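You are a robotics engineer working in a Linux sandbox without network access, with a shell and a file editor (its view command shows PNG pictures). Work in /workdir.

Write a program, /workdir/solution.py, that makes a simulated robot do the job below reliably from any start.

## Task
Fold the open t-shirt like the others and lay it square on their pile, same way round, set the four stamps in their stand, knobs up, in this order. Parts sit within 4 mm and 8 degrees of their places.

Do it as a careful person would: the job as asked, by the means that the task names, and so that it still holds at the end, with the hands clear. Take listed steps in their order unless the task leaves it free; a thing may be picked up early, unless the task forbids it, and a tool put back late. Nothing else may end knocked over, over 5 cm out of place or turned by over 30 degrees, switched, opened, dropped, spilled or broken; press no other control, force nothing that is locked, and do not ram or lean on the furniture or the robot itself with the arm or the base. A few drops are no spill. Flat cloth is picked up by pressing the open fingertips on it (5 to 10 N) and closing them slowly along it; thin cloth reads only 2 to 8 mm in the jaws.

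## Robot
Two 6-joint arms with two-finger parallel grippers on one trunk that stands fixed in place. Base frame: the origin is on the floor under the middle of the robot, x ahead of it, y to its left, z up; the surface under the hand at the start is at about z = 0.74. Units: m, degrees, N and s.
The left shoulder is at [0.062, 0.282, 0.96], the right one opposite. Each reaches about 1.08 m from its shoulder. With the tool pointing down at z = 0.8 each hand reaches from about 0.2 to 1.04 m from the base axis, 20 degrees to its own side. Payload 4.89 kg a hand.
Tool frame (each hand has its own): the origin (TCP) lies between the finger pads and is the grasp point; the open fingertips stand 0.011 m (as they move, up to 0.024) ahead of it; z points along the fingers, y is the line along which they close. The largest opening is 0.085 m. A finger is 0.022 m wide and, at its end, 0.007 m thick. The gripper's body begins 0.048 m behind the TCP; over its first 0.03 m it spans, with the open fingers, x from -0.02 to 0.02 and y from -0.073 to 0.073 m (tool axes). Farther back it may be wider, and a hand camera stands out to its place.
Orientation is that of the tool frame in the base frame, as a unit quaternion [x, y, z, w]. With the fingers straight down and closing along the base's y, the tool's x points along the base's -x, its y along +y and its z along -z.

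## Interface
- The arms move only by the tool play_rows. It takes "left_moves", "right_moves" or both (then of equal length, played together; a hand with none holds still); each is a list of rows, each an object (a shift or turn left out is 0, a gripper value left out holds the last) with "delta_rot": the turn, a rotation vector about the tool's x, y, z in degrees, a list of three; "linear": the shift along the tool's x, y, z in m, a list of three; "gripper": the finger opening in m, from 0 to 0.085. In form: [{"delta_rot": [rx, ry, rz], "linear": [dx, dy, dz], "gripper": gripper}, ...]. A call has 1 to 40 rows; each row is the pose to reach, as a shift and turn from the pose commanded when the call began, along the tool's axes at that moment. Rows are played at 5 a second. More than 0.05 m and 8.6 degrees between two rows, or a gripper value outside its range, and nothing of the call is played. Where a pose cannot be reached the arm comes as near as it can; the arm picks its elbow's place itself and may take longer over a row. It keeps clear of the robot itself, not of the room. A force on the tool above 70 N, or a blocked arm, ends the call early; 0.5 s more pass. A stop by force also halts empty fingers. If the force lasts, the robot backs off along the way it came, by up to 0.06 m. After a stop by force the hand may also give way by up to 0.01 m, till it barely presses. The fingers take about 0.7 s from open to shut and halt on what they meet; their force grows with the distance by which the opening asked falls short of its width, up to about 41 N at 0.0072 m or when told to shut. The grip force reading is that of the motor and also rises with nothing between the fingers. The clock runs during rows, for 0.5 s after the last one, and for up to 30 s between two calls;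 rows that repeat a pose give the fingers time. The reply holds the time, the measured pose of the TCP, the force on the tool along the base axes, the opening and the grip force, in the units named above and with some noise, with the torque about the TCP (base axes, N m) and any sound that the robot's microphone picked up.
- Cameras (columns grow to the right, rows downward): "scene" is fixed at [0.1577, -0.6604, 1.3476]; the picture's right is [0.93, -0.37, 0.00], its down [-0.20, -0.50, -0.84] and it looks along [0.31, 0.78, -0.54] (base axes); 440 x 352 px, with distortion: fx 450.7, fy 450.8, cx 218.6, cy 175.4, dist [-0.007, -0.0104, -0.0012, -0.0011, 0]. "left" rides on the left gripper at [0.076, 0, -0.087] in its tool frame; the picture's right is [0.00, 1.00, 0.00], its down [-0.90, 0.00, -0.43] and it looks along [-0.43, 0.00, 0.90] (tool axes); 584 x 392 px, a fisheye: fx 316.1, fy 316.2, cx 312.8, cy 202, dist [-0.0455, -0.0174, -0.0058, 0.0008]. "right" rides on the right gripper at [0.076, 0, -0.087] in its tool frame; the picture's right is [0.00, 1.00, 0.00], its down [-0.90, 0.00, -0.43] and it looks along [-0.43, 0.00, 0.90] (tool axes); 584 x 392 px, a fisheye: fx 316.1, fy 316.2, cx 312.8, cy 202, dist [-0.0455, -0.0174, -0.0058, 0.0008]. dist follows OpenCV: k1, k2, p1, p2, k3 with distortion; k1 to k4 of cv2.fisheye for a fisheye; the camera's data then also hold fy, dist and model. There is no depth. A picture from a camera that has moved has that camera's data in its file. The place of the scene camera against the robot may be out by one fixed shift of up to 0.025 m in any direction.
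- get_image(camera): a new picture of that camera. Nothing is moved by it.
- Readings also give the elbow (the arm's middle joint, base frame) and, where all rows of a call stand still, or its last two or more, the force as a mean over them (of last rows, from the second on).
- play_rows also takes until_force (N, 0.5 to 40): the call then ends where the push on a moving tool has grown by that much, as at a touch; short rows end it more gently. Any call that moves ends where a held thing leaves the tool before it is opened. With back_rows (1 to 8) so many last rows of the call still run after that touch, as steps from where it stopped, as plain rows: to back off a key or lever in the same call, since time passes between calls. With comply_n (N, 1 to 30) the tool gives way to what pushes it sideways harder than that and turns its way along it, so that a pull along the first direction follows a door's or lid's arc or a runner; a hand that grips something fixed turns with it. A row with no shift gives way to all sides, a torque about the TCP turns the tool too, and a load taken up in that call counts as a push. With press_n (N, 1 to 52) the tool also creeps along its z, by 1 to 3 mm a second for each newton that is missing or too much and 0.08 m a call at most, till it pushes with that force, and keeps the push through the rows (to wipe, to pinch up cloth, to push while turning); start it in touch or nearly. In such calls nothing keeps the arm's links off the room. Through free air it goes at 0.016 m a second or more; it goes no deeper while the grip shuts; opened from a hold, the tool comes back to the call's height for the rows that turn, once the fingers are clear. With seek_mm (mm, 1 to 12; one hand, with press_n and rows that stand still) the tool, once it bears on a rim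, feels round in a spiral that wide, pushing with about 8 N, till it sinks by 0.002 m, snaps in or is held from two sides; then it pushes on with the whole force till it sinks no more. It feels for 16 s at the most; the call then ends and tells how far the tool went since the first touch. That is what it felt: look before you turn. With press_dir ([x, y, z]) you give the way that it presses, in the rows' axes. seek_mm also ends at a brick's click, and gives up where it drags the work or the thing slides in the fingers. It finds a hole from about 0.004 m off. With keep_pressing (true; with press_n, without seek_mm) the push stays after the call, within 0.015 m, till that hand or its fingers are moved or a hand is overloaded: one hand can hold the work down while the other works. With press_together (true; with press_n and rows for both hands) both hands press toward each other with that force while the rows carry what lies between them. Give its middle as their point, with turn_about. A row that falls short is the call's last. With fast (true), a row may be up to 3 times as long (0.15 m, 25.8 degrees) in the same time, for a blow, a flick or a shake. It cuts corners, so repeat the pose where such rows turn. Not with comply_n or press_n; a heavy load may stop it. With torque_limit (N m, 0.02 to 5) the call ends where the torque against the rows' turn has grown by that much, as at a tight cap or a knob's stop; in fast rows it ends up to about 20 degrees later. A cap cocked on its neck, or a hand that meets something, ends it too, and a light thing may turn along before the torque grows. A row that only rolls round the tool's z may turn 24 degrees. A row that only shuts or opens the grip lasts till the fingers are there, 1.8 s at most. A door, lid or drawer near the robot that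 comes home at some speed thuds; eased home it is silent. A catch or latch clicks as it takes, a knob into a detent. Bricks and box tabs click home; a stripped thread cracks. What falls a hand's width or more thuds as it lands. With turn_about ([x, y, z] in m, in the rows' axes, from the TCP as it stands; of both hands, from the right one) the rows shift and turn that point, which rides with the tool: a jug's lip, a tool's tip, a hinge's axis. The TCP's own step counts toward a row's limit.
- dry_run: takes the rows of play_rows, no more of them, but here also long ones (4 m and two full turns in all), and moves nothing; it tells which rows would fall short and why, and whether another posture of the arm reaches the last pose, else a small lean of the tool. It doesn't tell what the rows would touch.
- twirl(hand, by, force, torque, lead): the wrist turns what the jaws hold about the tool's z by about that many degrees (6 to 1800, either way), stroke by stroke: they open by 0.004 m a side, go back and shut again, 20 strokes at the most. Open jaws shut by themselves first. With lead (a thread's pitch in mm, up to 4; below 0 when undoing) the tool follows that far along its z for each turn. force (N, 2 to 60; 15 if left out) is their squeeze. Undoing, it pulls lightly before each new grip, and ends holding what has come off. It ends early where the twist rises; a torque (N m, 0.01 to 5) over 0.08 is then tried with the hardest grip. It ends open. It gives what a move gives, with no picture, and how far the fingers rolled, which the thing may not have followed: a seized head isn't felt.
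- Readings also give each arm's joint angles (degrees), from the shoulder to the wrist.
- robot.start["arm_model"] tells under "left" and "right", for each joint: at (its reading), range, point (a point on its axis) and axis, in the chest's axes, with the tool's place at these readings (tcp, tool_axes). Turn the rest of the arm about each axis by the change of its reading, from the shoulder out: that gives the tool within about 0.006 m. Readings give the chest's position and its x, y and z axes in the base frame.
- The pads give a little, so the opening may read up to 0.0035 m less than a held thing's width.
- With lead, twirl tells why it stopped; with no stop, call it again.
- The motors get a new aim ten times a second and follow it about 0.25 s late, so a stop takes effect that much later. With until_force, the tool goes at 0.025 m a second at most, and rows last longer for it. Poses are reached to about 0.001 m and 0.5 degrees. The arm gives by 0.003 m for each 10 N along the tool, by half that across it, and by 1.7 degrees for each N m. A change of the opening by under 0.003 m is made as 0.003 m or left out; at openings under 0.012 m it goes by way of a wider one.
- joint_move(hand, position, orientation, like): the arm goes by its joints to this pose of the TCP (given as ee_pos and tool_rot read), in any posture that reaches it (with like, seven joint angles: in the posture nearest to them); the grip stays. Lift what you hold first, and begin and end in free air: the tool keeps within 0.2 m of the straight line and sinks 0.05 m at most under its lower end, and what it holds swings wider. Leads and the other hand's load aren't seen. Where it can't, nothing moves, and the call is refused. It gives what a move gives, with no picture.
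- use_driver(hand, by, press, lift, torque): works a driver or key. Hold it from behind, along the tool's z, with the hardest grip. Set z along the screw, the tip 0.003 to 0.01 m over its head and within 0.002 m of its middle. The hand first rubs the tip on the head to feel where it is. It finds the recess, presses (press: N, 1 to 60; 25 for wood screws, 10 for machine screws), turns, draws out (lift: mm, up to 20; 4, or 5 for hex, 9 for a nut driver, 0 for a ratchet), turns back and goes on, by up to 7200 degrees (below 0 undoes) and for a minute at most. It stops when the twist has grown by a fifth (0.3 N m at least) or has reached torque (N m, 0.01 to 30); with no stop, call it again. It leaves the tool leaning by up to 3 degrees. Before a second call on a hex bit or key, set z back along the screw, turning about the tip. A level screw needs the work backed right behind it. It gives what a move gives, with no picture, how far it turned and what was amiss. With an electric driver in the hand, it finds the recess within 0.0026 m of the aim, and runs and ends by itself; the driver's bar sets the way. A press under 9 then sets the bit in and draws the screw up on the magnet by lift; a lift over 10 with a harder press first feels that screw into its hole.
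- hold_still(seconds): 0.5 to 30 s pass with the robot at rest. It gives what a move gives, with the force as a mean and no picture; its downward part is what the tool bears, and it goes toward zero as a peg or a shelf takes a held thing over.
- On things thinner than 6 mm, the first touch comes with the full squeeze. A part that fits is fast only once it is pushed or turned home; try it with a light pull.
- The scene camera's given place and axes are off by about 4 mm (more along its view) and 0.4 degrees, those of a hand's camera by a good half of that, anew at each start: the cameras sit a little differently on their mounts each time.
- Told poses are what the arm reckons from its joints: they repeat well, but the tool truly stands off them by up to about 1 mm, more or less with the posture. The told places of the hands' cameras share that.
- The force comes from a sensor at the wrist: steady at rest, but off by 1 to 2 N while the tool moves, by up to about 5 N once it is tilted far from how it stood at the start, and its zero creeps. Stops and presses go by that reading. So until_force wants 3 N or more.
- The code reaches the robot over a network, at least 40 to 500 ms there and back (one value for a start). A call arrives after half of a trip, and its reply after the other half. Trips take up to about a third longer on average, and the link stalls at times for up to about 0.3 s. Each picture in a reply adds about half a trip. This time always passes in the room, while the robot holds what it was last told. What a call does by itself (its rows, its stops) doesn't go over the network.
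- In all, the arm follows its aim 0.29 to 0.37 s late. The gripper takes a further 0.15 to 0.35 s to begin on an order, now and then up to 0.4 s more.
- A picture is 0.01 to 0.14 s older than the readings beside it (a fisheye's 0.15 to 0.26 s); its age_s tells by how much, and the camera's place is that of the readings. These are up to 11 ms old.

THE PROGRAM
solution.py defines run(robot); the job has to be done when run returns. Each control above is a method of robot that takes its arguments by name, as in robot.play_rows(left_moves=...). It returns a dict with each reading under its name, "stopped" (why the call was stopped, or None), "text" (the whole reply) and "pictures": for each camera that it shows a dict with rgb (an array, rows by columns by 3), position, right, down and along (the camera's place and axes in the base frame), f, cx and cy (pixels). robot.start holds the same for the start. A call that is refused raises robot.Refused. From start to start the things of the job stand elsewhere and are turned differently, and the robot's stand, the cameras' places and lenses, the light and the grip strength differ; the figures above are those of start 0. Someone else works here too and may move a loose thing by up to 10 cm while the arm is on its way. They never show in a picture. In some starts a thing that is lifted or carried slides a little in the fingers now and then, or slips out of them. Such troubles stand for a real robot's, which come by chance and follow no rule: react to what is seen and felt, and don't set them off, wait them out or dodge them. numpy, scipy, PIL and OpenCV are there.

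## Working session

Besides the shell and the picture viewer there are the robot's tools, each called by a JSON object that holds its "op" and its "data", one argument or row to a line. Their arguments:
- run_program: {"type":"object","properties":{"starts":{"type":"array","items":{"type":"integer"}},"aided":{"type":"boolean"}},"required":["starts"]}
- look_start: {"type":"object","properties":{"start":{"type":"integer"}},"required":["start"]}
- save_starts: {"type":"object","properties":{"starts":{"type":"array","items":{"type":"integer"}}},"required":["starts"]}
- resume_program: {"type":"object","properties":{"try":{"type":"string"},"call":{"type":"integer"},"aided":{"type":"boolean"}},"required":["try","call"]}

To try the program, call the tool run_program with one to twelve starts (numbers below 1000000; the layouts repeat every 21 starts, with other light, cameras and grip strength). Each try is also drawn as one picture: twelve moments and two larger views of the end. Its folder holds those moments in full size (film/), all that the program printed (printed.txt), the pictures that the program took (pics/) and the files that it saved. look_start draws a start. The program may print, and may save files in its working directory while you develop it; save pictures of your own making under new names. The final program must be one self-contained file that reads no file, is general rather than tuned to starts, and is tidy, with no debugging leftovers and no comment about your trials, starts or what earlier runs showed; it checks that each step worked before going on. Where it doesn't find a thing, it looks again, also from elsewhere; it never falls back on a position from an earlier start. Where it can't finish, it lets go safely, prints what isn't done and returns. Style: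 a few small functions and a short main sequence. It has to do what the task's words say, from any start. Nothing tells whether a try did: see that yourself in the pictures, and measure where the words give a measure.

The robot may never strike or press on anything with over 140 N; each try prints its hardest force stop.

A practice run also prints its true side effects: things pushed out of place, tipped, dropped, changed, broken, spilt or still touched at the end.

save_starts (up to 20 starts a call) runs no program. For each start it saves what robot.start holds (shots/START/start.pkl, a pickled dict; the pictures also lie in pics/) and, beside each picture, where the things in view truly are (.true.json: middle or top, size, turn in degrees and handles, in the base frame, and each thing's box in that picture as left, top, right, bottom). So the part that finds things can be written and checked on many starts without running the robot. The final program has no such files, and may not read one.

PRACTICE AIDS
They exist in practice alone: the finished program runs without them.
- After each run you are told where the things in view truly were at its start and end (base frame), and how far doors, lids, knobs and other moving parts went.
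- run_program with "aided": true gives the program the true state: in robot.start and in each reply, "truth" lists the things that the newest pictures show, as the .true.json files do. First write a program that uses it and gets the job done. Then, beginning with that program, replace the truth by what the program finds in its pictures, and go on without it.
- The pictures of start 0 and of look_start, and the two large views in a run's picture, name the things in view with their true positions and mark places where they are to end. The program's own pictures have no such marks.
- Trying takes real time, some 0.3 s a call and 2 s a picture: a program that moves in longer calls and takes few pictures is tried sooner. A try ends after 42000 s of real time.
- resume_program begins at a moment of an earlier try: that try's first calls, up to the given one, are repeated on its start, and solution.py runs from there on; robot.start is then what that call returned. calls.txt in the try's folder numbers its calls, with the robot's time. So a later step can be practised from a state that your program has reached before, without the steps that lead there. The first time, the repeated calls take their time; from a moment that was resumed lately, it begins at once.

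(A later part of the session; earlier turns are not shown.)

{"op": "run_program", "data": {
  "starts": [3,9,14,17,0,11,8,1,5,2,6,18],
  "aided": true
}}

```text
start 3: the program ran to its end; ended at 219 s after 169 calls; force stops 0; side effects: none; picture: runs/020_start3/film.png
truly, at the start (base frame, m): blue t-shirt middle [0.744, 0.25, 0.742], its own corners (two of the hem, then the upper outer ends) [[0.966, 0.428, 0.742], [0.984, 0.096, 0.742], [0.642, -0.008, 0.743], [0.616, 0.496, 0.743]], the middle of its top edge [0.541, 0.239, 0.742], 100% lying open; round stamp middle [0.789, 0.005, 0.763], turned -69.0 degrees; round stamp middle [0.901, -0.16, 0.763], turned -62.0 degrees; round stamp middle [0.863, 0.042, 0.763], turned -89.0 degrees; round stamp middle [0.83, -0.077, 0.763], turned 30.0 degrees; stamp stand middle [0.685, -0.15, 0.749], turned 90.0 degrees; napkin middle [0.37, 0.26, 0.741], its own corners [[0.206, 0.127, 0.741], [0.502, 0.097, 0.742], [0.528, 0.392, 0.741], [0.242, 0.422, 0.741]], 99% lying open; hexagonal resist block middle [0.5, 0.545, 0.758], turned -73.0 degrees; blue indigo pot middle [0.425, 0.545, 0.766], turned -90.0 degrees; kit case middle [0.395, -0.11, 0.757], turned -90.0 degrees; triangular resist block middle [0.356, 0.547, 0.758], turned -73.0 degrees
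truly, at the end (base frame, m): blue t-shirt middle [0.795, 0.696, 0.798], its own corners (two of the hem, then the upper outer ends) [[0.8, 0.569, 0.813], [0.759, 0.692, 0.794], [0.794, 0.623, 0.814], [0.754, 0.761, 0.797]], the middle of its top edge [0.694, 0.668, 0.785], 25% lying open; round stamp middle [0.789, 0.005, 0.763], turned -69.0 degrees; round stamp middle [0.901, -0.16, 0.763], turned -62.0 degrees; round stamp middle [0.863, 0.042, 0.763], turned -89.0 degrees; round stamp middle [0.83, -0.077, 0.763], turned 30.0 degrees; hexagonal resist block middle [0.5, 0.545, 0.758], turned -73.0 degrees; square resist block middle [0.462, 0.625, 0.758], turned -73.0 degrees; blue indigo pot middle [0.425, 0.545, 0.766], turned -90.0 degrees; stamp stand middle [0.685, -0.15, 0.749], turned 90.0 degrees; red madder pot middle [0.387, 0.625, 0.766], turned -90.0 degrees; folded blue t-shirt middle [0.791, 0.684, 0.771], turned 107.0 degrees; folded blue t-shirt middle [0.793, 0.676, 0.75], turned 104.0 degrees; triangular resist block middle [0.356, 0.547, 0.758], turned -73.0 degrees; purple logwood pot middle [0.312, 0.625, 0.766], turned -90.0 degrees; yellow weld pot middle [0.275, 0.545, 0.766], turned -90.0 degrees; kit case middle [0.395, -0.11, 0.757], turned -90.0 degrees

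start 9: the program ran to its end; ended at 175 s after 152 calls; force stops 0; side effects: none; picture: runs/020_start9/film.png
truly, at the start (base frame, m): blue t-shirt middle [0.744, 0.25, 0.742], its own corners (two of the hem, then the upper outer ends) [[0.966, 0.428, 0.742], [0.984, 0.096, 0.742], [0.642, -0.008, 0.743], [0.616, 0.496, 0.743]], the middle of its top edge [0.541, 0.239, 0.742], 100% lying open; round stamp middle [0.874, 0.031, 0.763], turned -140.0 degrees; round stamp middle [0.849, -0.147, 0.763], turned 6.0 degrees; round stamp middle [0.84, -0.058, 0.763], turned 106.0 degrees; round stamp middle [0.955, -0.162, 0.763], turned -105.0 degrees; kit case middle [0.395, -0.11, 0.757], turned -90.0 degrees; stamp stand middle [0.685, -0.15, 0.749], turned 90.0 degrees; hexagonal resist block middle [0.5, 0.545, 0.758], turned -73.0 degrees; blue indigo pot middle [0.425, 0.545, 0.766], turned -90.0 degrees; folded blue t-shirt middle [0.776, 0.655, 0.771], turned 98.0 degrees
truly, at the end (base frame, m): blue t-shirt middle [0.781, 0.667, 0.799], its own corners (two of the hem, then the upper outer ends) [[0.718, 0.572, 0.799], [0.688, 0.672, 0.791], [0.776, 0.595, 0.811], [0.777, 0.741, 0.793]], the middle of its top edge [0.675, 0.671, 0.786], 24% lying open; round stamp middle [0.874, 0.031, 0.763], turned -140.0 degrees; round stamp middle [0.849, -0.147, 0.763], turned 6.0 degrees; round stamp middle [0.84, -0.058, 0.763], turned 106.0 degrees; round stamp middle [0.955, -0.162, 0.763], turned -105.0 degrees; square resist block middle [0.462, 0.625, 0.758], turned -73.0 degrees; hexagonal resist block middle [0.5, 0.545, 0.758], turned -73.0 degrees; blue indigo pot middle [0.425, 0.545, 0.766], turned -90.0 degrees;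 red madder pot middle [0.387, 0.625, 0.766], turned -90.0 degrees; stamp stand middle [0.685, -0.15, 0.749], turned 90.0 degrees; folded blue t-shirt middle [0.774, 0.667, 0.771], turned 97.0 degrees; triangular resist block middle [0.356, 0.547, 0.758], turned -73.0 degrees; folded blue t-shirt middle [0.776, 0.647, 0.75], turned 95.0 degrees; purple logwood pot middle [0.312, 0.625, 0.766], turned -90.0 degrees; yellow weld pot middle [0.275, 0.545, 0.766], turned -90.0 degrees; kit case middle [0.395, -0.11, 0.757], turned -90.0 degrees

start 14: the program ran to its end; ended at 223 s after 165 calls; force stops 0; side effects: none; picture: runs/020_start14/film.png
truly, at the start (base frame, m): blue t-shirt middle [0.744, 0.25, 0.742], its own corners (two of the hem, then the upper outer ends) [[0.966, 0.428, 0.742], [0.984, 0.096, 0.742], [0.642, -0.008, 0.743], [0.616, 0.496, 0.743]], the middle of its top edge [0.541, 0.239, 0.742], 100% lying open; round stamp middle [0.831, 0.015, 0.763], turned 92.0 degrees; round stamp middle [0.949, -0.202, 0.763], turned -81.0 degrees; round stamp middle [0.773, -0.263, 0.763], turned 153.0 degrees; round stamp middle [0.817, -0.178, 0.763], turned -119.0 degrees; kit case middle [0.395, -0.11, 0.757], turned -90.0 degrees; napkin middle [0.37, 0.26, 0.741], its own corners [[0.206, 0.127, 0.741], [0.502, 0.097, 0.742], [0.528, 0.392, 0.741], [0.242, 0.422, 0.741]], 99% lying open; stamp stand middle [0.685, -0.15, 0.749], turned 90.0 degrees
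truly, at the end (base frame, m): blue t-shirt middle [0.77, 0.672, 0.798], its own corners (two of the hem, then the upper outer ends) [[0.707, 0.553, 0.787], [0.705, 0.69, 0.782], [0.74, 0.695, 0.797], [0.727, 0.601, 0.789]], the middle of its top edge [0.669, 0.634, 0.783], 29% lying open; round stamp middle [0.831, 0.015, 0.763], turned 92.0 degrees; round stamp middle [0.949, -0.202, 0.763], turned -81.0 degrees; round stamp middle [0.773, -0.263, 0.763], turned 153.0 degrees; round stamp middle [0.817, -0.178, 0.763], turned -119.0 degrees; hexagonal resist block middle [0.5, 0.545, 0.758], turned -73.0 degrees; square resist block middle [0.462, 0.625, 0.758], turned -73.0 degrees; blue indigo pot middle [0.425, 0.545, 0.766], turned -90.0 degrees; red madder pot middle [0.387, 0.625, 0.766], turned -90.0 degrees; stamp stand middle [0.685, -0.15, 0.749], turned 90.0 degrees; folded blue t-shirt middle [0.759, 0.678, 0.771], turned 112.0 degrees; triangular resist block middle [0.356, 0.547, 0.758], turned -73.0 degrees; folded blue t-shirt middle [0.762, 0.675, 0.75], turned 110.0 degrees; purple logwood pot middle [0.312, 0.625, 0.766], turned -90.0 degrees; yellow weld pot middle [0.275, 0.545, 0.766], turned -90.0 degrees; kit case middle [0.395, -0.11, 0.757], turned -90.0 degrees

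start 17: the program ran to its end; ended at 237 s after 170 calls; force stops 0; side effects: none; picture: runs/020_start17/film.png
truly, at the start (base frame, m): blue t-shirt middle [0.744, 0.25, 0.742], its own corners (two of the hem, then the upper outer ends) [[0.966, 0.428, 0.742], [0.984, 0.096, 0.742], [0.642, -0.008, 0.743], [0.616, 0.496, 0.743]], the middle of its top edge [0.541, 0.239, 0.742], 100% lying open; round stamp middle [0.871, -0.106, 0.763], turned 81.0 degrees; round stamp middle [0.946, -0.071, 0.763], turned -66.0 degrees; round stamp middle [0.923, -0.187, 0.763], turned -144.0 degrees; round stamp middle [0.842, -0.003, 0.763], turned 104.0 degrees; kit case middle [0.395, -0.11, 0.757], turned -90.0 degrees; stamp stand middle [0.685, -0.15, 0.749], turned 90.0 degrees; hexagonal resist block middle [0.5, 0.545, 0.758], turned -73.0 degrees; blue indigo pot middle [0.425, 0.545, 0.766], turned -90.0 degrees; napkin middle [0.37, 0.26, 0.741], its own corners [[0.206, 0.127, 0.741], [0.502, 0.097, 0.742], [0.528, 0.392, 0.741], [0.242, 0.422, 0.741]], 99% lying open; folded blue t-shirt middle [0.776, 0.65, 0.771], turned 77.0 degrees; folded blue t-shirt middle [0.778, 0.648, 0.75], turned 74.0 degrees; square resist block middle [0.462, 0.625, 0.758], turned -73.0 degrees; triangular resist block middle [0.356, 0.547, 0.758], turned -73.0 degrees
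truly, at the end (base frame, m): blue t-shirt middle [0.757, 0.622, 0.792], its own corners (two of the hem, then the upper outer ends) [[0.627, 0.593, 0.744], [0.716, 0.707, 0.783], [0.779, 0.704, 0.797], [0.718, 0.536, 0.758]], the middle of its top edge [0.679, 0.683, 0.785], 26% lying open; round stamp middle [0.871, -0.106, 0.763], turned 81.0 degrees; round stamp middle [0.946, -0.071, 0.763], turned -66.0 degrees; round stamp middle [0.923, -0.187, 0.763], turned -144.0 degrees; round stamp middle [0.842, -0.003, 0.763], turned 104.0 degrees; square resist block middle [0.462, 0.625, 0.758], turned -73.0 degrees; hexagonal resist block middle [0.5, 0.545, 0.758], turned -73.0 degrees; stamp stand middle [0.685, -0.15, 0.749], turned 90.0 degrees; red madder pot middle [0.387, 0.625, 0.766], turned -90.0 degrees; blue indigo pot middle [0.425, 0.545, 0.766], turned -90.0 degrees; folded blue t-shirt middle [0.785, 0.676, 0.771], turned 71.0 degrees; folded blue t-shirt middle [0.778, 0.648, 0.75], turned 74.0 degrees; purple logwood pot middle [0.312, 0.625, 0.766], turned -90.0 degrees; triangular resist block middle [0.356, 0.547, 0.758], turned -73.0 degrees; yellow weld pot middle [0.275, 0.545, 0.766], turned -90.0 degrees; kit case middle [0.395, -0.11, 0.757], turned -90.0 degrees

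start 0: the program ran to its end; ended at 198 s after 157 calls; force stops 0; side effects: none; picture: runs/020_start0/film.png
truly, at the start (base frame, m): blue t-shirt middle [0.506, -0.25, 0.742], its own corners (two of the hem, then the upper outer ends) [[0.283, -0.428, 0.742], [0.266, -0.096, 0.742], [0.608, 0.008, 0.743], [0.634, -0.496, 0.743]], the middle of its top edge [0.709, -0.239, 0.742], 100% lying open; round stamp middle [0.33, 0.109, 0.763], turned 72.0 degrees; round stamp middle [0.319, 0.242, 0.763], turned 2.0 degrees; round stamp middle [0.407, -0.052, 0.763], turned -17.0 degrees; round stamp middle [0.457, 0.216, 0.763], turned 17.0 degrees; stamp stand middle [0.565, 0.15, 0.749], turned -90.0 degrees; kit case middle [0.855, 0.11, 0.757], turned 90.0 degrees; napkin middle [0.88, -0.26, 0.741], its own corners [[1.044, -0.128, 0.741], [0.748, -0.097, 0.742], [0.722, -0.392, 0.741], [1.008, -0.422, 0.741]], 99% lying open; hexagonal resist block middle [0.75, -0.545, 0.758], turned 107.0 degrees
truly, at the end (base frame, m): blue t-shirt middle [0.481, -0.598, 0.793], its own corners (two of the hem, then the upper outer ends) [[0.601, -0.535, 0.747], [0.538, -0.668, 0.783], [0.458, -0.682, 0.802], [0.539, -0.545, 0.791]], the middle of its top edge [0.565, -0.665, 0.783], 29% lying open; round stamp middle [0.33, 0.109, 0.763], turned 72.0 degrees; round stamp middle [0.319, 0.242, 0.763], turned 2.0 degrees; round stamp middle [0.407, -0.052, 0.763], turned -17.0 degrees; round stamp middle [0.457, 0.216, 0.763], turned 17.0 degrees; square resist block middle [0.788, -0.625, 0.758], turned 107.0 degrees; hexagonal resist block middle [0.75, -0.545, 0.758], turned 107.0 degrees; blue indigo pot middle [0.825, -0.545, 0.766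], turned 90.0 degrees; red madder pot middle [0.863, -0.625, 0.766], turned 90.0 degrees; folded blue t-shirt middle [0.464, -0.635, 0.771], turned -100.0 degrees; kit case middle [0.855, 0.11, 0.757], turned 90.0 degrees; stamp stand middle [0.565, 0.15, 0.749], turned -90.0 degrees; folded blue t-shirt middle [0.464, -0.624, 0.75], turned -100.0 degrees; triangular resist block middle [0.893, -0.547, 0.758], turned 107.0 degrees; purple logwood pot middle [0.938, -0.625, 0.766], turned 90.0 degrees; yellow weld pot middle [0.975, -0.545, 0.766], turned 90.0 degrees

start 11: the program ran to its end; ended at 216 s after 145 calls; force stops 0; side effects: none; picture: runs/020_start11/film.png
truly, at the start (base frame, m): blue t-shirt middle [0.506, -0.25, 0.742], its own corners (two of the hem, then the upper outer ends) [[0.283, -0.428, 0.742], [0.266, -0.096, 0.742], [0.608, 0.008, 0.743], [0.634, -0.496, 0.743]], the middle of its top edge [0.709, -0.239, 0.742], 100% lying open; round stamp middle [0.33, 0.267, 0.763], turned 78.0 degrees; round stamp middle [0.392, 0.081, 0.763], turned 101.0 degrees; round stamp middle [0.371, 0.16, 0.763], turned -15.0 degrees; round stamp middle [0.44, 0.239, 0.763], turned -103.0 degrees; stamp stand middle [0.565, 0.15, 0.749], turned -90.0 degrees; kit case middle [0.855, 0.11, 0.757], turned 90.0 degrees
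truly, at the end (base frame, m): blue t-shirt middle [0.509, -0.642, 0.799], its own corners (two of the hem, then the upper outer ends) [[0.548, -0.605, 0.807], [0.575, -0.692, 0.792], [0.545, -0.578, 0.806], [0.501, -0.71, 0.794]], the middle of its top edge [0.611, -0.684, 0.783], 25% lying open; round stamp middle [0.33, 0.267, 0.763], turned 78.0 degrees; round stamp middle [0.392, 0.081, 0.763], turned 101.0 degrees; round stamp middle [0.371, 0.16, 0.763], turned -15.0 degrees; round stamp middle [0.44, 0.239, 0.763], turned -103.0 degrees; square resist block middle [0.788, -0.625, 0.758], turned 107.0 degrees; red madder pot middle [0.863, -0.625, 0.766], turned 90.0 degrees; hexagonal resist block middle [0.75, -0.545, 0.758], turned 107.0 degrees; blue indigo pot middle [0.825, -0.545, 0.766], turned 90.0 degrees; folded blue t-shirt middle [0.524, -0.636, 0.771], turned -109.0 degrees; kit case middle [0.855, 0.11, 0.757], turned 90.0 degrees; stamp stand middle [0.565, 0.15, 0.749], turned -90.0 degrees; purple logwood pot middle [0.938, -0.625, 0.766], turned 90.0 degrees; folded blue t-shirt middle [0.522, -0.631, 0.75], turned -111.0 degrees; triangular resist block middle [0.893, -0.547, 0.758], turned 107.0 degrees; yellow weld pot middle [0.975, -0.545, 0.766], turned 90.0 degrees

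start 8: the program ran to its end; ended at 188 s after 143 calls; force stops 0; side effects: none; picture: runs/020_start8/film.png
truly, at the start (base frame, m): blue t-shirt middle [0.506, -0.25, 0.742], its own corners (two of the hem, then the upper outer ends) [[0.283, -0.428, 0.742], [0.266, -0.096, 0.742], [0.608, 0.008, 0.743], [0.634, -0.496, 0.743]], the middle of its top edge [0.709, -0.239, 0.742], 100% lying open; round stamp middle [0.372, 0.023, 0.763], turned 159.0 degrees; round stamp middle [0.34, 0.112, 0.763], turned -35.0 degrees; round stamp middle [0.453, 0.128, 0.763], turned 5.0 degrees; round stamp middle [0.429, 0.231, 0.763], turned -81.0 degrees; stamp stand middle [0.565, 0.15, 0.749], turned -90.0 degrees; napkin middle [0.88, -0.26, 0.741], its own corners [[1.044, -0.128, 0.741], [0.748, -0.097, 0.742], [0.722, -0.392, 0.741], [1.008, -0.422, 0.741]], 99% lying open; kit case middle [0.855, 0.11, 0.757], turned 90.0 degrees; hexagonal resist block middle [0.75, -0.545, 0.758], turned 107.0 degrees
truly, at the end (base frame, m): blue t-shirt middle [0.432, -0.619, 0.797], its own corners (two of the hem, then the upper outer ends) [[0.453, -0.537, 0.803], [0.54, -0.621, 0.785], [0.448, -0.558, 0.812], [0.472, -0.675, 0.801]], the middle of its top edge [0.532, -0.599, 0.786], 25% lying open; round stamp middle [0.372, 0.023, 0.763], turned 159.0 degrees; round stamp middle [0.34, 0.112, 0.763], turned -35.0 degrees; round stamp middle [0.453, 0.128, 0.763], turned 5.0 degrees; round stamp middle [0.429, 0.231, 0.763], turned -81.0 degrees; hexagonal resist block middle [0.75, -0.545, 0.758], turned 107.0 degrees; square resist block middle [0.788, -0.625, 0.758], turned 107.0 degrees; blue indigo pot middle [0.825, -0.545,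 0.766], turned 90.0 degrees; folded blue t-shirt middle [0.441, -0.626, 0.771], turned -80.0 degrees; red madder pot middle [0.863, -0.625, 0.766], turned 90.0 degrees; stamp stand middle [0.565, 0.15, 0.749], turned -90.0 degrees; kit case middle [0.855, 0.11, 0.757], turned 90.0 degrees; folded blue t-shirt middle [0.437, -0.6, 0.75], turned -83.0 degrees; triangular resist block middle [0.893, -0.547, 0.758], turned 107.0 degrees; purple logwood pot middle [0.938, -0.625, 0.766], turned 90.0 degrees; yellow weld pot middle [0.975, -0.545, 0.766], turned 90.0 degrees

start 1: the program ran to its end; ended at 172 s after 149 calls; force stops 0; side effects: none; picture: runs/020_start1/film.png
truly, at the start (base frame, m): blue t-shirt middle [0.744, 0.2, 0.742], its own corners (two of the hem, then the upper outer ends) [[0.966, 0.378, 0.742], [0.984, 0.046, 0.742], [0.642, -0.058, 0.743], [0.616, 0.446, 0.743]], the middle of its top edge [0.541, 0.189, 0.742], 100% lying open; round stamp middle [0.914, -0.312, 0.763], turned 148.0 degrees; round stamp middle [0.873, -0.218, 0.763], turned 143.0 degrees; round stamp middle [0.855, -0.135, 0.763], turned 81.0 degrees; round stamp middle [0.78, -0.216, 0.763], turned -12.0 degrees; napkin middle [0.37, 0.21, 0.741], its own corners [[0.206, 0.077, 0.741], [0.502, 0.047, 0.742], [0.528, 0.342, 0.741], [0.242, 0.372, 0.741]], 99% lying open; stamp stand middle [0.685, -0.2, 0.749], turned 90.0 degrees; kit case middle [0.395, -0.16, 0.757], turned -90.0 degrees
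truly, at the end (base frame, m): blue t-shirt middle [0.755, 0.633, 0.795], its own corners (two of the hem, then the upper outer ends) [[0.646, 0.563, 0.789], [0.653, 0.673, 0.787], [0.717, 0.64, 0.792], [0.717, 0.576, 0.791]], the middle of its top edge [0.659, 0.617, 0.795], 28% lying open; round stamp middle [0.914, -0.312, 0.763], turned 148.0 degrees; round stamp middle [0.873, -0.218, 0.763], turned 143.0 degrees; round stamp middle [0.855, -0.135, 0.763], turned 81.0 degrees; round stamp middle [0.78, -0.216, 0.763], turned -12.0 degrees; square resist block middle [0.462, 0.575, 0.758], turned -73.0 degrees; hexagonal resist block middle [0.5, 0.495, 0.758], turned -73.0 degrees; blue indigo pot middle [0.425, 0.495, 0.766], turned -90.0 degrees; red madder pot middle [0.387, 0.575, 0.766], turned -90.0 degrees; stamp stand middle [0.685, -0.2, 0.749], turned 90.0 degrees; triangular resist block middle [0.356, 0.497, 0.758], turned -73.0 degrees; folded blue t-shirt middle [0.746, 0.638, 0.771], turned 108.0 degrees; purple logwood pot middle [0.312, 0.575, 0.766], turned -90.0 degrees; folded blue t-shirt middle [0.748, 0.631, 0.75], turned 105.0 degrees; yellow weld pot middle [0.275, 0.495, 0.766], turned -90.0 degrees; kit case middle [0.395, -0.16, 0.757], turned -90.0 degrees

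start 5: the program ran to its end; ended at 215 s after 159 calls; force stops 0; side effects: none; picture: runs/020_start5/film.png
truly, at the start (base frame, m): blue t-shirt middle [0.744, 0.2, 0.742], its own corners (two of the hem, then the upper outer ends) [[0.966, 0.378, 0.742], [0.984, 0.046, 0.742], [0.642, -0.058, 0.743], [0.616, 0.446, 0.743]], the middle of its top edge [0.541, 0.189, 0.742], 100% lying open; round stamp middle [0.837, -0.062, 0.763], turned 48.0 degrees; round stamp middle [0.89, -0.214, 0.763], turned 178.0 degrees; round stamp middle [0.901, -0.299, 0.763], turned -14.0 degrees; round stamp middle [0.958, -0.092, 0.763], turned -167.0 degrees; stamp stand middle [0.685, -0.2, 0.749], turned 90.0 degrees; kit case middle [0.395, -0.16, 0.757], turned -90.0 degrees; napkin middle [0.37, 0.21, 0.741], its own corners [[0.206, 0.077, 0.741], [0.502, 0.047, 0.742], [0.528, 0.342, 0.741], [0.242, 0.372, 0.741]], 99% lying open; hexagonal resist block middle [0.5, 0.495, 0.758], turned -73.0 degrees; blue indigo pot middle [0.425, 0.495, 0.766], turned -90.0 degrees
truly, at the end (base frame, m): blue t-shirt middle [0.791, 0.607, 0.8], its own corners (two of the hem, then the upper outer ends) [[0.777, 0.564, 0.804], [0.771, 0.595, 0.81], [0.758, 0.549, 0.808], [0.798, 0.685, 0.804]], the middle of its top edge [0.684, 0.63, 0.796], 22% lying open; round stamp middle [0.837, -0.062, 0.763], turned 48.0 degrees; round stamp middle [0.89, -0.214, 0.763], turned 178.0 degrees; round stamp middle [0.901, -0.299, 0.763], turned -14.0 degrees; round stamp middle [0.958, -0.092, 0.763], turned -167.0 degrees; square resist block middle [0.462, 0.575, 0.758], turned -73.0 degrees; hexagonal resist block middle [0.5, 0.495, 0.758], turned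 -73.0 degrees; stamp stand middle [0.685, -0.2, 0.749], turned 90.0 degrees; red madder pot middle [0.387, 0.575, 0.766], turned -90.0 degrees; blue indigo pot middle [0.425, 0.495, 0.766], turned -90.0 degrees; folded blue t-shirt middle [0.773, 0.59, 0.771], turned 75.0 degrees; folded blue t-shirt middle [0.775, 0.587, 0.75], turned 72.0 degrees; purple logwood pot middle [0.312, 0.575, 0.766], turned -90.0 degrees; triangular resist block middle [0.356, 0.497, 0.758], turned -73.0 degrees; yellow weld pot middle [0.275, 0.495, 0.766], turned -90.0 degrees; kit case middle [0.395, -0.16, 0.757], turned -90.0 degrees

start 2: the program ran to its end; ended at 179 s after 155 calls; force stops 0; side effects: none; picture: runs/020_start2/film.png
truly, at the start (base frame, m): blue t-shirt middle [0.744, 0.15, 0.742], its own corners (two of the hem, then the upper outer ends) [[0.966, 0.328, 0.742], [0.984, -0.004, 0.742], [0.642, -0.108, 0.743], [0.616, 0.396, 0.743]], the middle of its top edge [0.541, 0.139, 0.742], 100% lying open; round stamp middle [0.922, -0.083, 0.763], turned -154.0 degrees; round stamp middle [0.78, -0.139, 0.763], turned 20.0 degrees; round stamp middle [0.857, -0.17, 0.763], turned -144.0 degrees; round stamp middle [0.873, -0.365, 0.763], turned 126.0 degrees; napkin middle [0.37, 0.16, 0.741], its own corners [[0.206, 0.027, 0.741], [0.502, -0.003, 0.742], [0.528, 0.292, 0.741], [0.242, 0.322, 0.741]], 99% lying open; kit case middle [0.395, -0.21, 0.757], turned -90.0 degrees; stamp stand middle [0.685, -0.25, 0.749], turned 90.0 degrees; hexagonal resist block middle [0.5, 0.445, 0.758], turned -73.0 degrees; blue indigo pot middle [0.425, 0.445, 0.766], turned -90.0 degrees
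truly, at the end (base frame, m): blue t-shirt middle [0.728, 0.515, 0.797], its own corners (two of the hem, then the upper outer ends) [[0.614, 0.525, 0.789], [0.647, 0.565, 0.803], [0.742, 0.58, 0.794], [0.674, 0.451, 0.773]], the middle of its top edge [0.64, 0.549, 0.801], 25% lying open; round stamp middle [0.922, -0.083, 0.763], turned -154.0 degrees; round stamp middle [0.78, -0.139, 0.763], turned 20.0 degrees; round stamp middle [0.857, -0.17, 0.763], turned -144.0 degrees; round stamp middle [0.873, -0.365, 0.763], turned 126.0 degrees; square resist block middle [0.462, 0.525, 0.758], turned -73.0 degrees; hexagonal resist block middle [0.5, 0.445, 0.758], turned -73.0 degrees; red madder pot middle [0.387, 0.525, 0.766], turned -90.0 degrees; blue indigo pot middle [0.425, 0.445, 0.766], turned -90.0 degrees; stamp stand middle [0.685, -0.25, 0.749], turned 90.0 degrees; purple logwood pot middle [0.312, 0.525, 0.766], turned -90.0 degrees; triangular resist block middle [0.356, 0.447, 0.758], turned -73.0 degrees; folded blue t-shirt middle [0.743, 0.552, 0.771], turned 67.0 degrees; folded blue t-shirt middle [0.741, 0.53, 0.75], turned 75.0 degrees; yellow weld pot middle [0.275, 0.445, 0.766], turned -90.0 degrees; kit case middle [0.395, -0.21, 0.757], turned -90.0 degrees

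start 6: the program ran to its end; ended at 206 s after 182 calls; force stops 0; side effects: none; picture: runs/020_start6/film.png
truly, at the start (base frame, m): blue t-shirt middle [0.744, 0.1, 0.742], its own corners (two of the hem, then the upper outer ends) [[0.966, 0.278, 0.742], [0.984, -0.054, 0.742], [0.642, -0.158, 0.743], [0.616, 0.346, 0.743]], the middle of its top edge [0.541, 0.089, 0.742], 100% lying open; round stamp middle [0.941, -0.304, 0.763], turned -176.0 degrees; round stamp middle [0.824, -0.414, 0.763], turned 106.0 degrees; round stamp middle [0.765, -0.201, 0.763], turned 160.0 degrees; round stamp middle [0.82, -0.318, 0.763], turned -175.0 degrees; stamp stand middle [0.685, -0.3, 0.749], turned 90.0 degrees; kit case middle [0.395, -0.26, 0.757], turned -90.0 degrees; hexagonal resist block middle [0.5, 0.395, 0.758], turned -73.0 degrees; napkin middle [0.37, 0.11, 0.741], its own corners [[0.206, -0.023, 0.741], [0.502, -0.053, 0.742], [0.528, 0.242, 0.741], [0.242, 0.272, 0.741]], 99% lying open; blue indigo pot middle [0.425, 0.395, 0.766], turned -90.0 degrees; square resist block middle [0.462, 0.475, 0.758], turned -73.0 degrees
truly, at the end (base frame, m): blue t-shirt middle [0.811, 0.493, 0.799], its own corners (two of the hem, then the upper outer ends) [[0.78, 0.441, 0.808], [0.721, 0.516, 0.783], [0.809, 0.417, 0.814], [0.771, 0.553, 0.797]], the middle of its top edge [0.712, 0.462, 0.785], 24% lying open; round stamp middle [0.941, -0.304, 0.763], turned -176.0 degrees; round stamp middle [0.824, -0.414, 0.763], turned 106.0 degrees; round stamp middle [0.765, -0.201, 0.763], turned 160.0 degrees; round stamp middle [0.82, -0.318, 0.763], turned -175.0 degrees; hexagonal resist block middle [0.5, 0.395, 0.758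], turned -73.0 degrees; square resist block middle [0.462, 0.475, 0.758], turned -73.0 degrees; blue indigo pot middle [0.425, 0.395, 0.766], turned -90.0 degrees; stamp stand middle [0.685, -0.3, 0.749], turned 90.0 degrees; folded blue t-shirt middle [0.801, 0.499, 0.771], turned 117.0 degrees; red madder pot middle [0.387, 0.475, 0.766], turned -90.0 degrees; folded blue t-shirt middle [0.805, 0.501, 0.75], turned 115.0 degrees; triangular resist block middle [0.356, 0.397, 0.758], turned -73.0 degrees; purple logwood pot middle [0.312, 0.475, 0.766], turned -90.0 degrees; yellow weld pot middle [0.275, 0.395, 0.766], turned -90.0 degrees; kit case middle [0.395, -0.26, 0.757], turned -90.0 degrees

start 18: the program ran to its end; ended at 202 s after 215 calls; force stops 0; side effects: none; picture: runs/020_start18/film.png
truly, at the start (base frame, m): blue t-shirt middle [0.806, -0.25, 0.742], its own corners (two of the hem, then the upper outer ends) [[0.583, -0.428, 0.742], [0.566, -0.096, 0.742], [0.908, 0.008, 0.743], [0.934, -0.496, 0.743]], the middle of its top edge [1.009, -0.239, 0.742], 100% lying open; round stamp middle [0.771, 0.147, 0.763], turned -76.0 degrees; round stamp middle [0.657, 0.232, 0.763], turned -23.0 degrees; round stamp middle [0.722, 0.048, 0.763], turned -4.0 degrees; round stamp middle [0.6, 0.093, 0.763], turned -89.0 degrees
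truly, at the end (base frame, m): blue t-shirt middle [0.838, -0.667, 0.794], its own corners (two of the hem, then the upper outer ends) [[0.935, -0.522, 0.79], [0.914, -0.659, 0.795], [0.842, -0.614, 0.81], [0.873, -0.717, 0.792]], the middle of its top edge [0.92, -0.628, 0.791], 27% lying open; round stamp middle [0.771, 0.147, 0.763], turned -76.0 degrees; round stamp middle [0.657, 0.232, 0.763], turned -23.0 degrees; round stamp middle [0.722, 0.048, 0.763], turned -4.0 degrees; round stamp middle [0.6, 0.093, 0.763], turned -89.0 degrees; stamp stand middle [0.865, 0.15, 0.749], turned -90.0 degrees; folded blue t-shirt middle [0.834, -0.637, 0.771], turned -66.0 degrees; folded blue t-shirt middle [0.831, -0.636, 0.75], turned -68.0 degrees; hexagonal resist block middle [1.05, -0.545, 0.758], turned 107.0 degrees; square resist block middle [1.088, -0.625, 0.758], turned 107.0 degrees; kit case middle [1.155, 0.11, 0.757], turned 90.0 degrees; blue indigo pot middle [1.125, -0.545, 0.766], turned 90.0 degrees; red madder pot middle [1.163, -0.625, 0.766], turned 90.0 degrees; triangular resist block middle [1.193, -0.547, 0.758], turned 107.0 degrees
```

```bash
cd /workdir; ls dev runs | head -150
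```

```text
dev:
cam.py
core.py
corners.py
dbg.py
e1.py
e2.py
e3.py
e4.py
g1.py
hem.py
k1.py
kin.py
lib.py
mk.sh
mont.py
o1.py
o2.py
plan.py
s1.py
see.py
sheet.py
sheet2.py
shirt.py
shirt_016.py
shirt_017.py
snaps.py
stages.py
stamps.py
t1.py
t2.py
t3.py
t4.py
t5.py
t6.py
t7.py
tail.py
v1.py
v2.py
v3.py

runs:
002_start1
004_start0
005_start14
005_start17
005_start3
006_start14
006_start17
006_start19
006_start24
006_start3
006_start9
007_start14
007_start17
007_start19
007_start24
007_start3
007_start30
007_start35
007_start9
008_start0
008_start18
008_start3
008_start4
009_start0
009_start18
009_start4
010_start0
010_start11
010_start12
010_start17
010_start18
010_start5
011_start2
011_start21
011_start26
011_start32
011_start38
011_start39
011_start8
011_start9
012_start0
012_start1
012_start14
012_start17
012_start18
012_start19
012_start2
012_start3
012_start4
012_start5
012_start8
012_start9
013_start18
014_start0
014_start1
014_start11
014_start14
014_start17
014_start18
014_start2
014_start3
014_start4
014_start5
014_start8
014_start9
015_start18
015_start4
016_start0
016_start1
016_start11
016_start14
016_start17
016_start18
016_start2
016_start3
016_start4
016_start5
016_start8
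016_start9
017_start0
017_start1
017_start11
017_start14
017_start17
017_start2
017_start3
017_start4
017_start5
017_start6
017_start8
017_start9
018_start0
019_start0
020_start0
020_start1
020_start11
020_start14
020_start17
020_start18
020_start2
020_start3
020_start5
020_start6
020_start8
020_start9
```

```bash
cd /workdir; cat dev/core.py
```

```text
"""Folds a t-shirt on to its pile, then sets four stamps in their stand."""
from collections import namedtuple

import cv2
import numpy as np
from scipy.ndimage import binary_fill_holes, gaussian_filter1d
from scipy.optimize import least_squares
from scipy.spatial.transform import Rotation, Slerp

TABLE = 0.74
OPEN = 0.085
EASY_REACH = 0.55
UP = np.array([0.0, 0.0, 1.0])
CAMERA = np.array([0.076, 0, -0.087])
SEARCH_SPOTS = [np.array([x, y]) for x in (0.45, 0.75) for y in (-0.6, -0.2, 0.2, 0.6)]

# The outline of half a t-shirt: along it from the hem to the neck, and out from its middle line.
HALF_SHIRT = np.array([(-0.22, 0), (-0.22, 0.166), (0.04, 0.169), (0.025, 0.206), (0.117, 0.259),
                       (0.186, 0.142), (0.228, 0.056), (0.215, 0.001)])
STAMP_RADIUS = 0.0233
KNOB_TOP = TABLE + 0.046
STAND_TOP = TABLE + 0.018
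HOLE_FLOOR = TABLE + 0.006
PITCH = 0.056
HOLES = np.array([(PITCH * (i - 1.5), 0) for i in range(4)])

Pose = namedtuple('Pose', 'pos rot grip', defaults=[None])
Thing = namedtuple('Thing', 'name shape radius turn look z score')


class Trouble(Exception):
    """A step cannot be finished."""


# ---------------------------------------------------------------- geometry

def unit(degrees):
    return np.array([np.cos(np.radians(degrees)), np.sin(np.radians(degrees))])


def azimuth(vector):
    return np.degrees(np.arctan2(vector[1], vector[0]))


def wrap(degrees):
    return (degrees + 180) % 360 - 180


def spin(degrees):
    return Rotation.from_euler('z', degrees, degrees=True)


def orient(yaw, lean=(0, 0)):
    """Fingers down, turned by yaw, their tips swung by the level vector lean (degrees)."""
    swing = Rotation.from_rotvec([lean[1], -lean[0], 0], degrees=True)
    return swing * Rotation.from_euler('yz', [180, yaw], degrees=True)


def yaw_of(pose):
    x, y, _, _ = pose.rot.as_quat()
    return wrap(2 * azimuth([y, -x]))


def tips_at(xy, height, rot, grip=None):
    """The pose that has the lowest edge of the nearly shut fingertips this high over the table."""
    x, y, z = rot.as_matrix().T
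    edge = 0.011 * abs(x[2]) + 0.008 * abs(y[2])
    return Pose(np.r_[xy, TABLE + height + edge] - 0.023 * z, rot, grip)


def apart(a, b):
    return np.linalg.norm(a.pos - b.pos), np.degrees((a.rot.inv() * b.rot).magnitude())


def between(a, b, share):
    return Pose(a.pos + (b.pos - a.pos) * share, Slerp([0, 1], Rotation.concatenate([a.rot, b.rot]))(share), b.grip)


def shifted(pose, shift, grip=None):
    return Pose(pose.pos + shift, pose.rot, pose.grip if grip is None else grip)


class Frame:
    """Level axes on the table: u along the heading, v to its left."""

    def __init__(self, origin, heading):
        self.origin, self.heading = np.asarray(origin, float), heading
        self.axes = np.array([unit(heading), unit(heading + 90)])

    def at(self, uv):
        return self.origin + np.asarray(uv) @ self.axes

    def local(self, xy):
        return (np.asarray(xy) - self.origin) @ self.axes.T


# ---------------------------------------------------------------- moving

class Hand:
    """One arm, moved through poses given in the base frame."""

    def __init__(self, robot, side):
        self.robot, self.side = robot, side
        self.base = np.array(robot.start['arm_model'][side]['point'][0][:2]) if 'arm_model' in robot.start else np.array([.06, .42 if side == 'left' else -.42])
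        self.read(robot.start)
        self.aim = self.pose

    def read(self, reply):
        self.reply = reply
        self.pose = Pose(np.array(reply[self.side + '_ee_pos']), Rotation.from_quat(reply[self.side + '_tool_rot']))
        self.gap = reply[self.side + '_finger_gap']

    def rows(self, poses):
        back, turn, rows = self.aim.rot.inv(), np.zeros(3), []
        for pose in poses:
            direct = (back * pose.rot).as_rotvec(degrees=True)
            long_way = direct * (1 - 360 / (np.linalg.norm(direct) + 1e-9))
            turn = min(direct, long_way, key=lambda vector: np.linalg.norm(vector - turn))
            rows.append({'linear': back.apply(pose.pos - self.aim.pos).tolist(), 'delta_rot': turn.tolist(),
                         **({} if pose.grip is None else {'gripper': float(pose.grip)})})
        return {self.side + '_moves': rows}

    def move(self, ways, step=0.045, **options):
        """Passes through the poses; tells whether the call ran to its end."""
        poses = []
        for a, b in zip([self.aim] + ways, ways):
            distance, turn = apart(a, b)
            count = int(max(distance / step, turn / 8.4)) + 1
            poses += [between(a, b, (i + 1) / count) for i in range(count)]
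        for first in range(0, len(poses), 40):
            part = poses[first:first + 40]
            self.read(self.robot.play_rows(**self.rows(part), **options))
            miss, twist = apart(self.pose, part[-1])
            short = self.reply['stopped'] or miss > 0.008 or twist > 4
            self.aim = self.pose if short or 'press_n' in options else Pose(*part[-1][:2])
            if short:
                log('SHORT', round(miss, 4), round(twist, 1), part[-1].pos, ' '.join(l for l in self.reply['text'].split('\n') if not l.startswith(('left_', 'right_', 'chest', 'truth')))[:400])
                return False
        return True

    def go(self, ways, **options):
        if not self.move(ways, **options):
            raise Trouble(f"the {self.side} hand did not get through: {self.reply['stopped']}")

    def eased(self, pose, by):
        """The pose, moved toward where the arm reaches with ease (away from there, if by is below 0)."""
        out = pose.pos[:2] - self.base
        excess = np.linalg.norm(out) - EASY_REACH
        return shifted(pose, np.r_[-unit(azimuth(out)) * np.sign(excess) * min(by, abs(excess)), 0])

    def route(self, pose, clear=0.1):
        """A way to the pose from above, turning so that the wrist stays off its stop."""
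        rises = [max(0, TABLE + clear - p.pos[2]) for p in (self.aim, pose)]
        start, end = (self.eased(shifted(p, rise * UP), rise / 4) for p, rise in zip((self.aim, pose), rises))
        ahead = azimuth((start.pos + end.pos)[:2] / 2 - self.base)
        turn = wrap(yaw_of(end) - ahead) - wrap(yaw_of(start) - ahead)
        middle = between(start._replace(rot=spin(turn / 2) * start.rot), end._replace(rot=spin(-turn / 2) * end.rot), 0.5)
        distance, twist = apart(start, end)
        return [start._replace(grip=None), self.eased(middle, min(0.1, distance / 4 + twist / 1500)), end, pose]

    def reaches(self, pose, spare=0.012):
        """Whether the arm gets to the pose with a little to spare."""
        return 'short' not in self.robot.dry_run(**self.rows(self.route(pose) + [self.eased(pose, -spare)]))['text']

    def travel(self, pose, clear=0.1):
        self.go(self.route(pose, clear))

    def park(self):
        pose = Pose(np.r_[self.base * (1, 1.3) + (0.38, 0), TABLE + 0.3], orient(0))
        if apart(self.aim, pose)[0] > 0.02:
            self.travel(pose)

    def settle(self):
        """Lets the arm come to rest; later moves are reckoned from where it then stands."""
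        self.move([self.aim])
        self.aim = self.pose

    def picture(self):
        self.settle()
        return balanced(snap(self, TAG[0]))


def take(hands, xy):
    """The hand that stands nearer to the place; the other one makes room."""
    nearest, *others = sorted(hands, key=lambda hand: np.linalg.norm(hand.base - xy))
    for other in others:
        other.park()
    return nearest


def in_reach(hand, xy, height, yaw, lean, axis=None, spare=0.012):
    """Fingertips at xy, leaning no more than is needed beyond lean (along axis alone, if given) to get there."""
    out = unit(azimuth(xy - hand.base)) * np.sign(np.linalg.norm(xy - hand.base) - EASY_REACH)
    swing = out if axis is None else axis * np.sign(axis @ out)
    tilts = [lean * share + extra * swing for extra in range(0, 70, 5) for share in ((1, 0.5) if axis is None and extra > 10 else (1,))]
    for tilt in tilts:
        pose = tips_at(xy, height, orient(yaw, tilt))
        if np.linalg.norm(tilt) < max(62, np.linalg.norm(lean) + 1) and hand.reaches(pose, spare):
            if np.linalg.norm(tilt - lean) > 0: log('  reach', xy, round(yaw), lean, tilt)
            return pose
    log('DRY', hand.robot.dry_run(**hand.rows(hand.route(tips_at(xy, height, orient(yaw, lean)))))['text'])
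    raise Trouble(f'{xy.round(2)} is out of reach')
```

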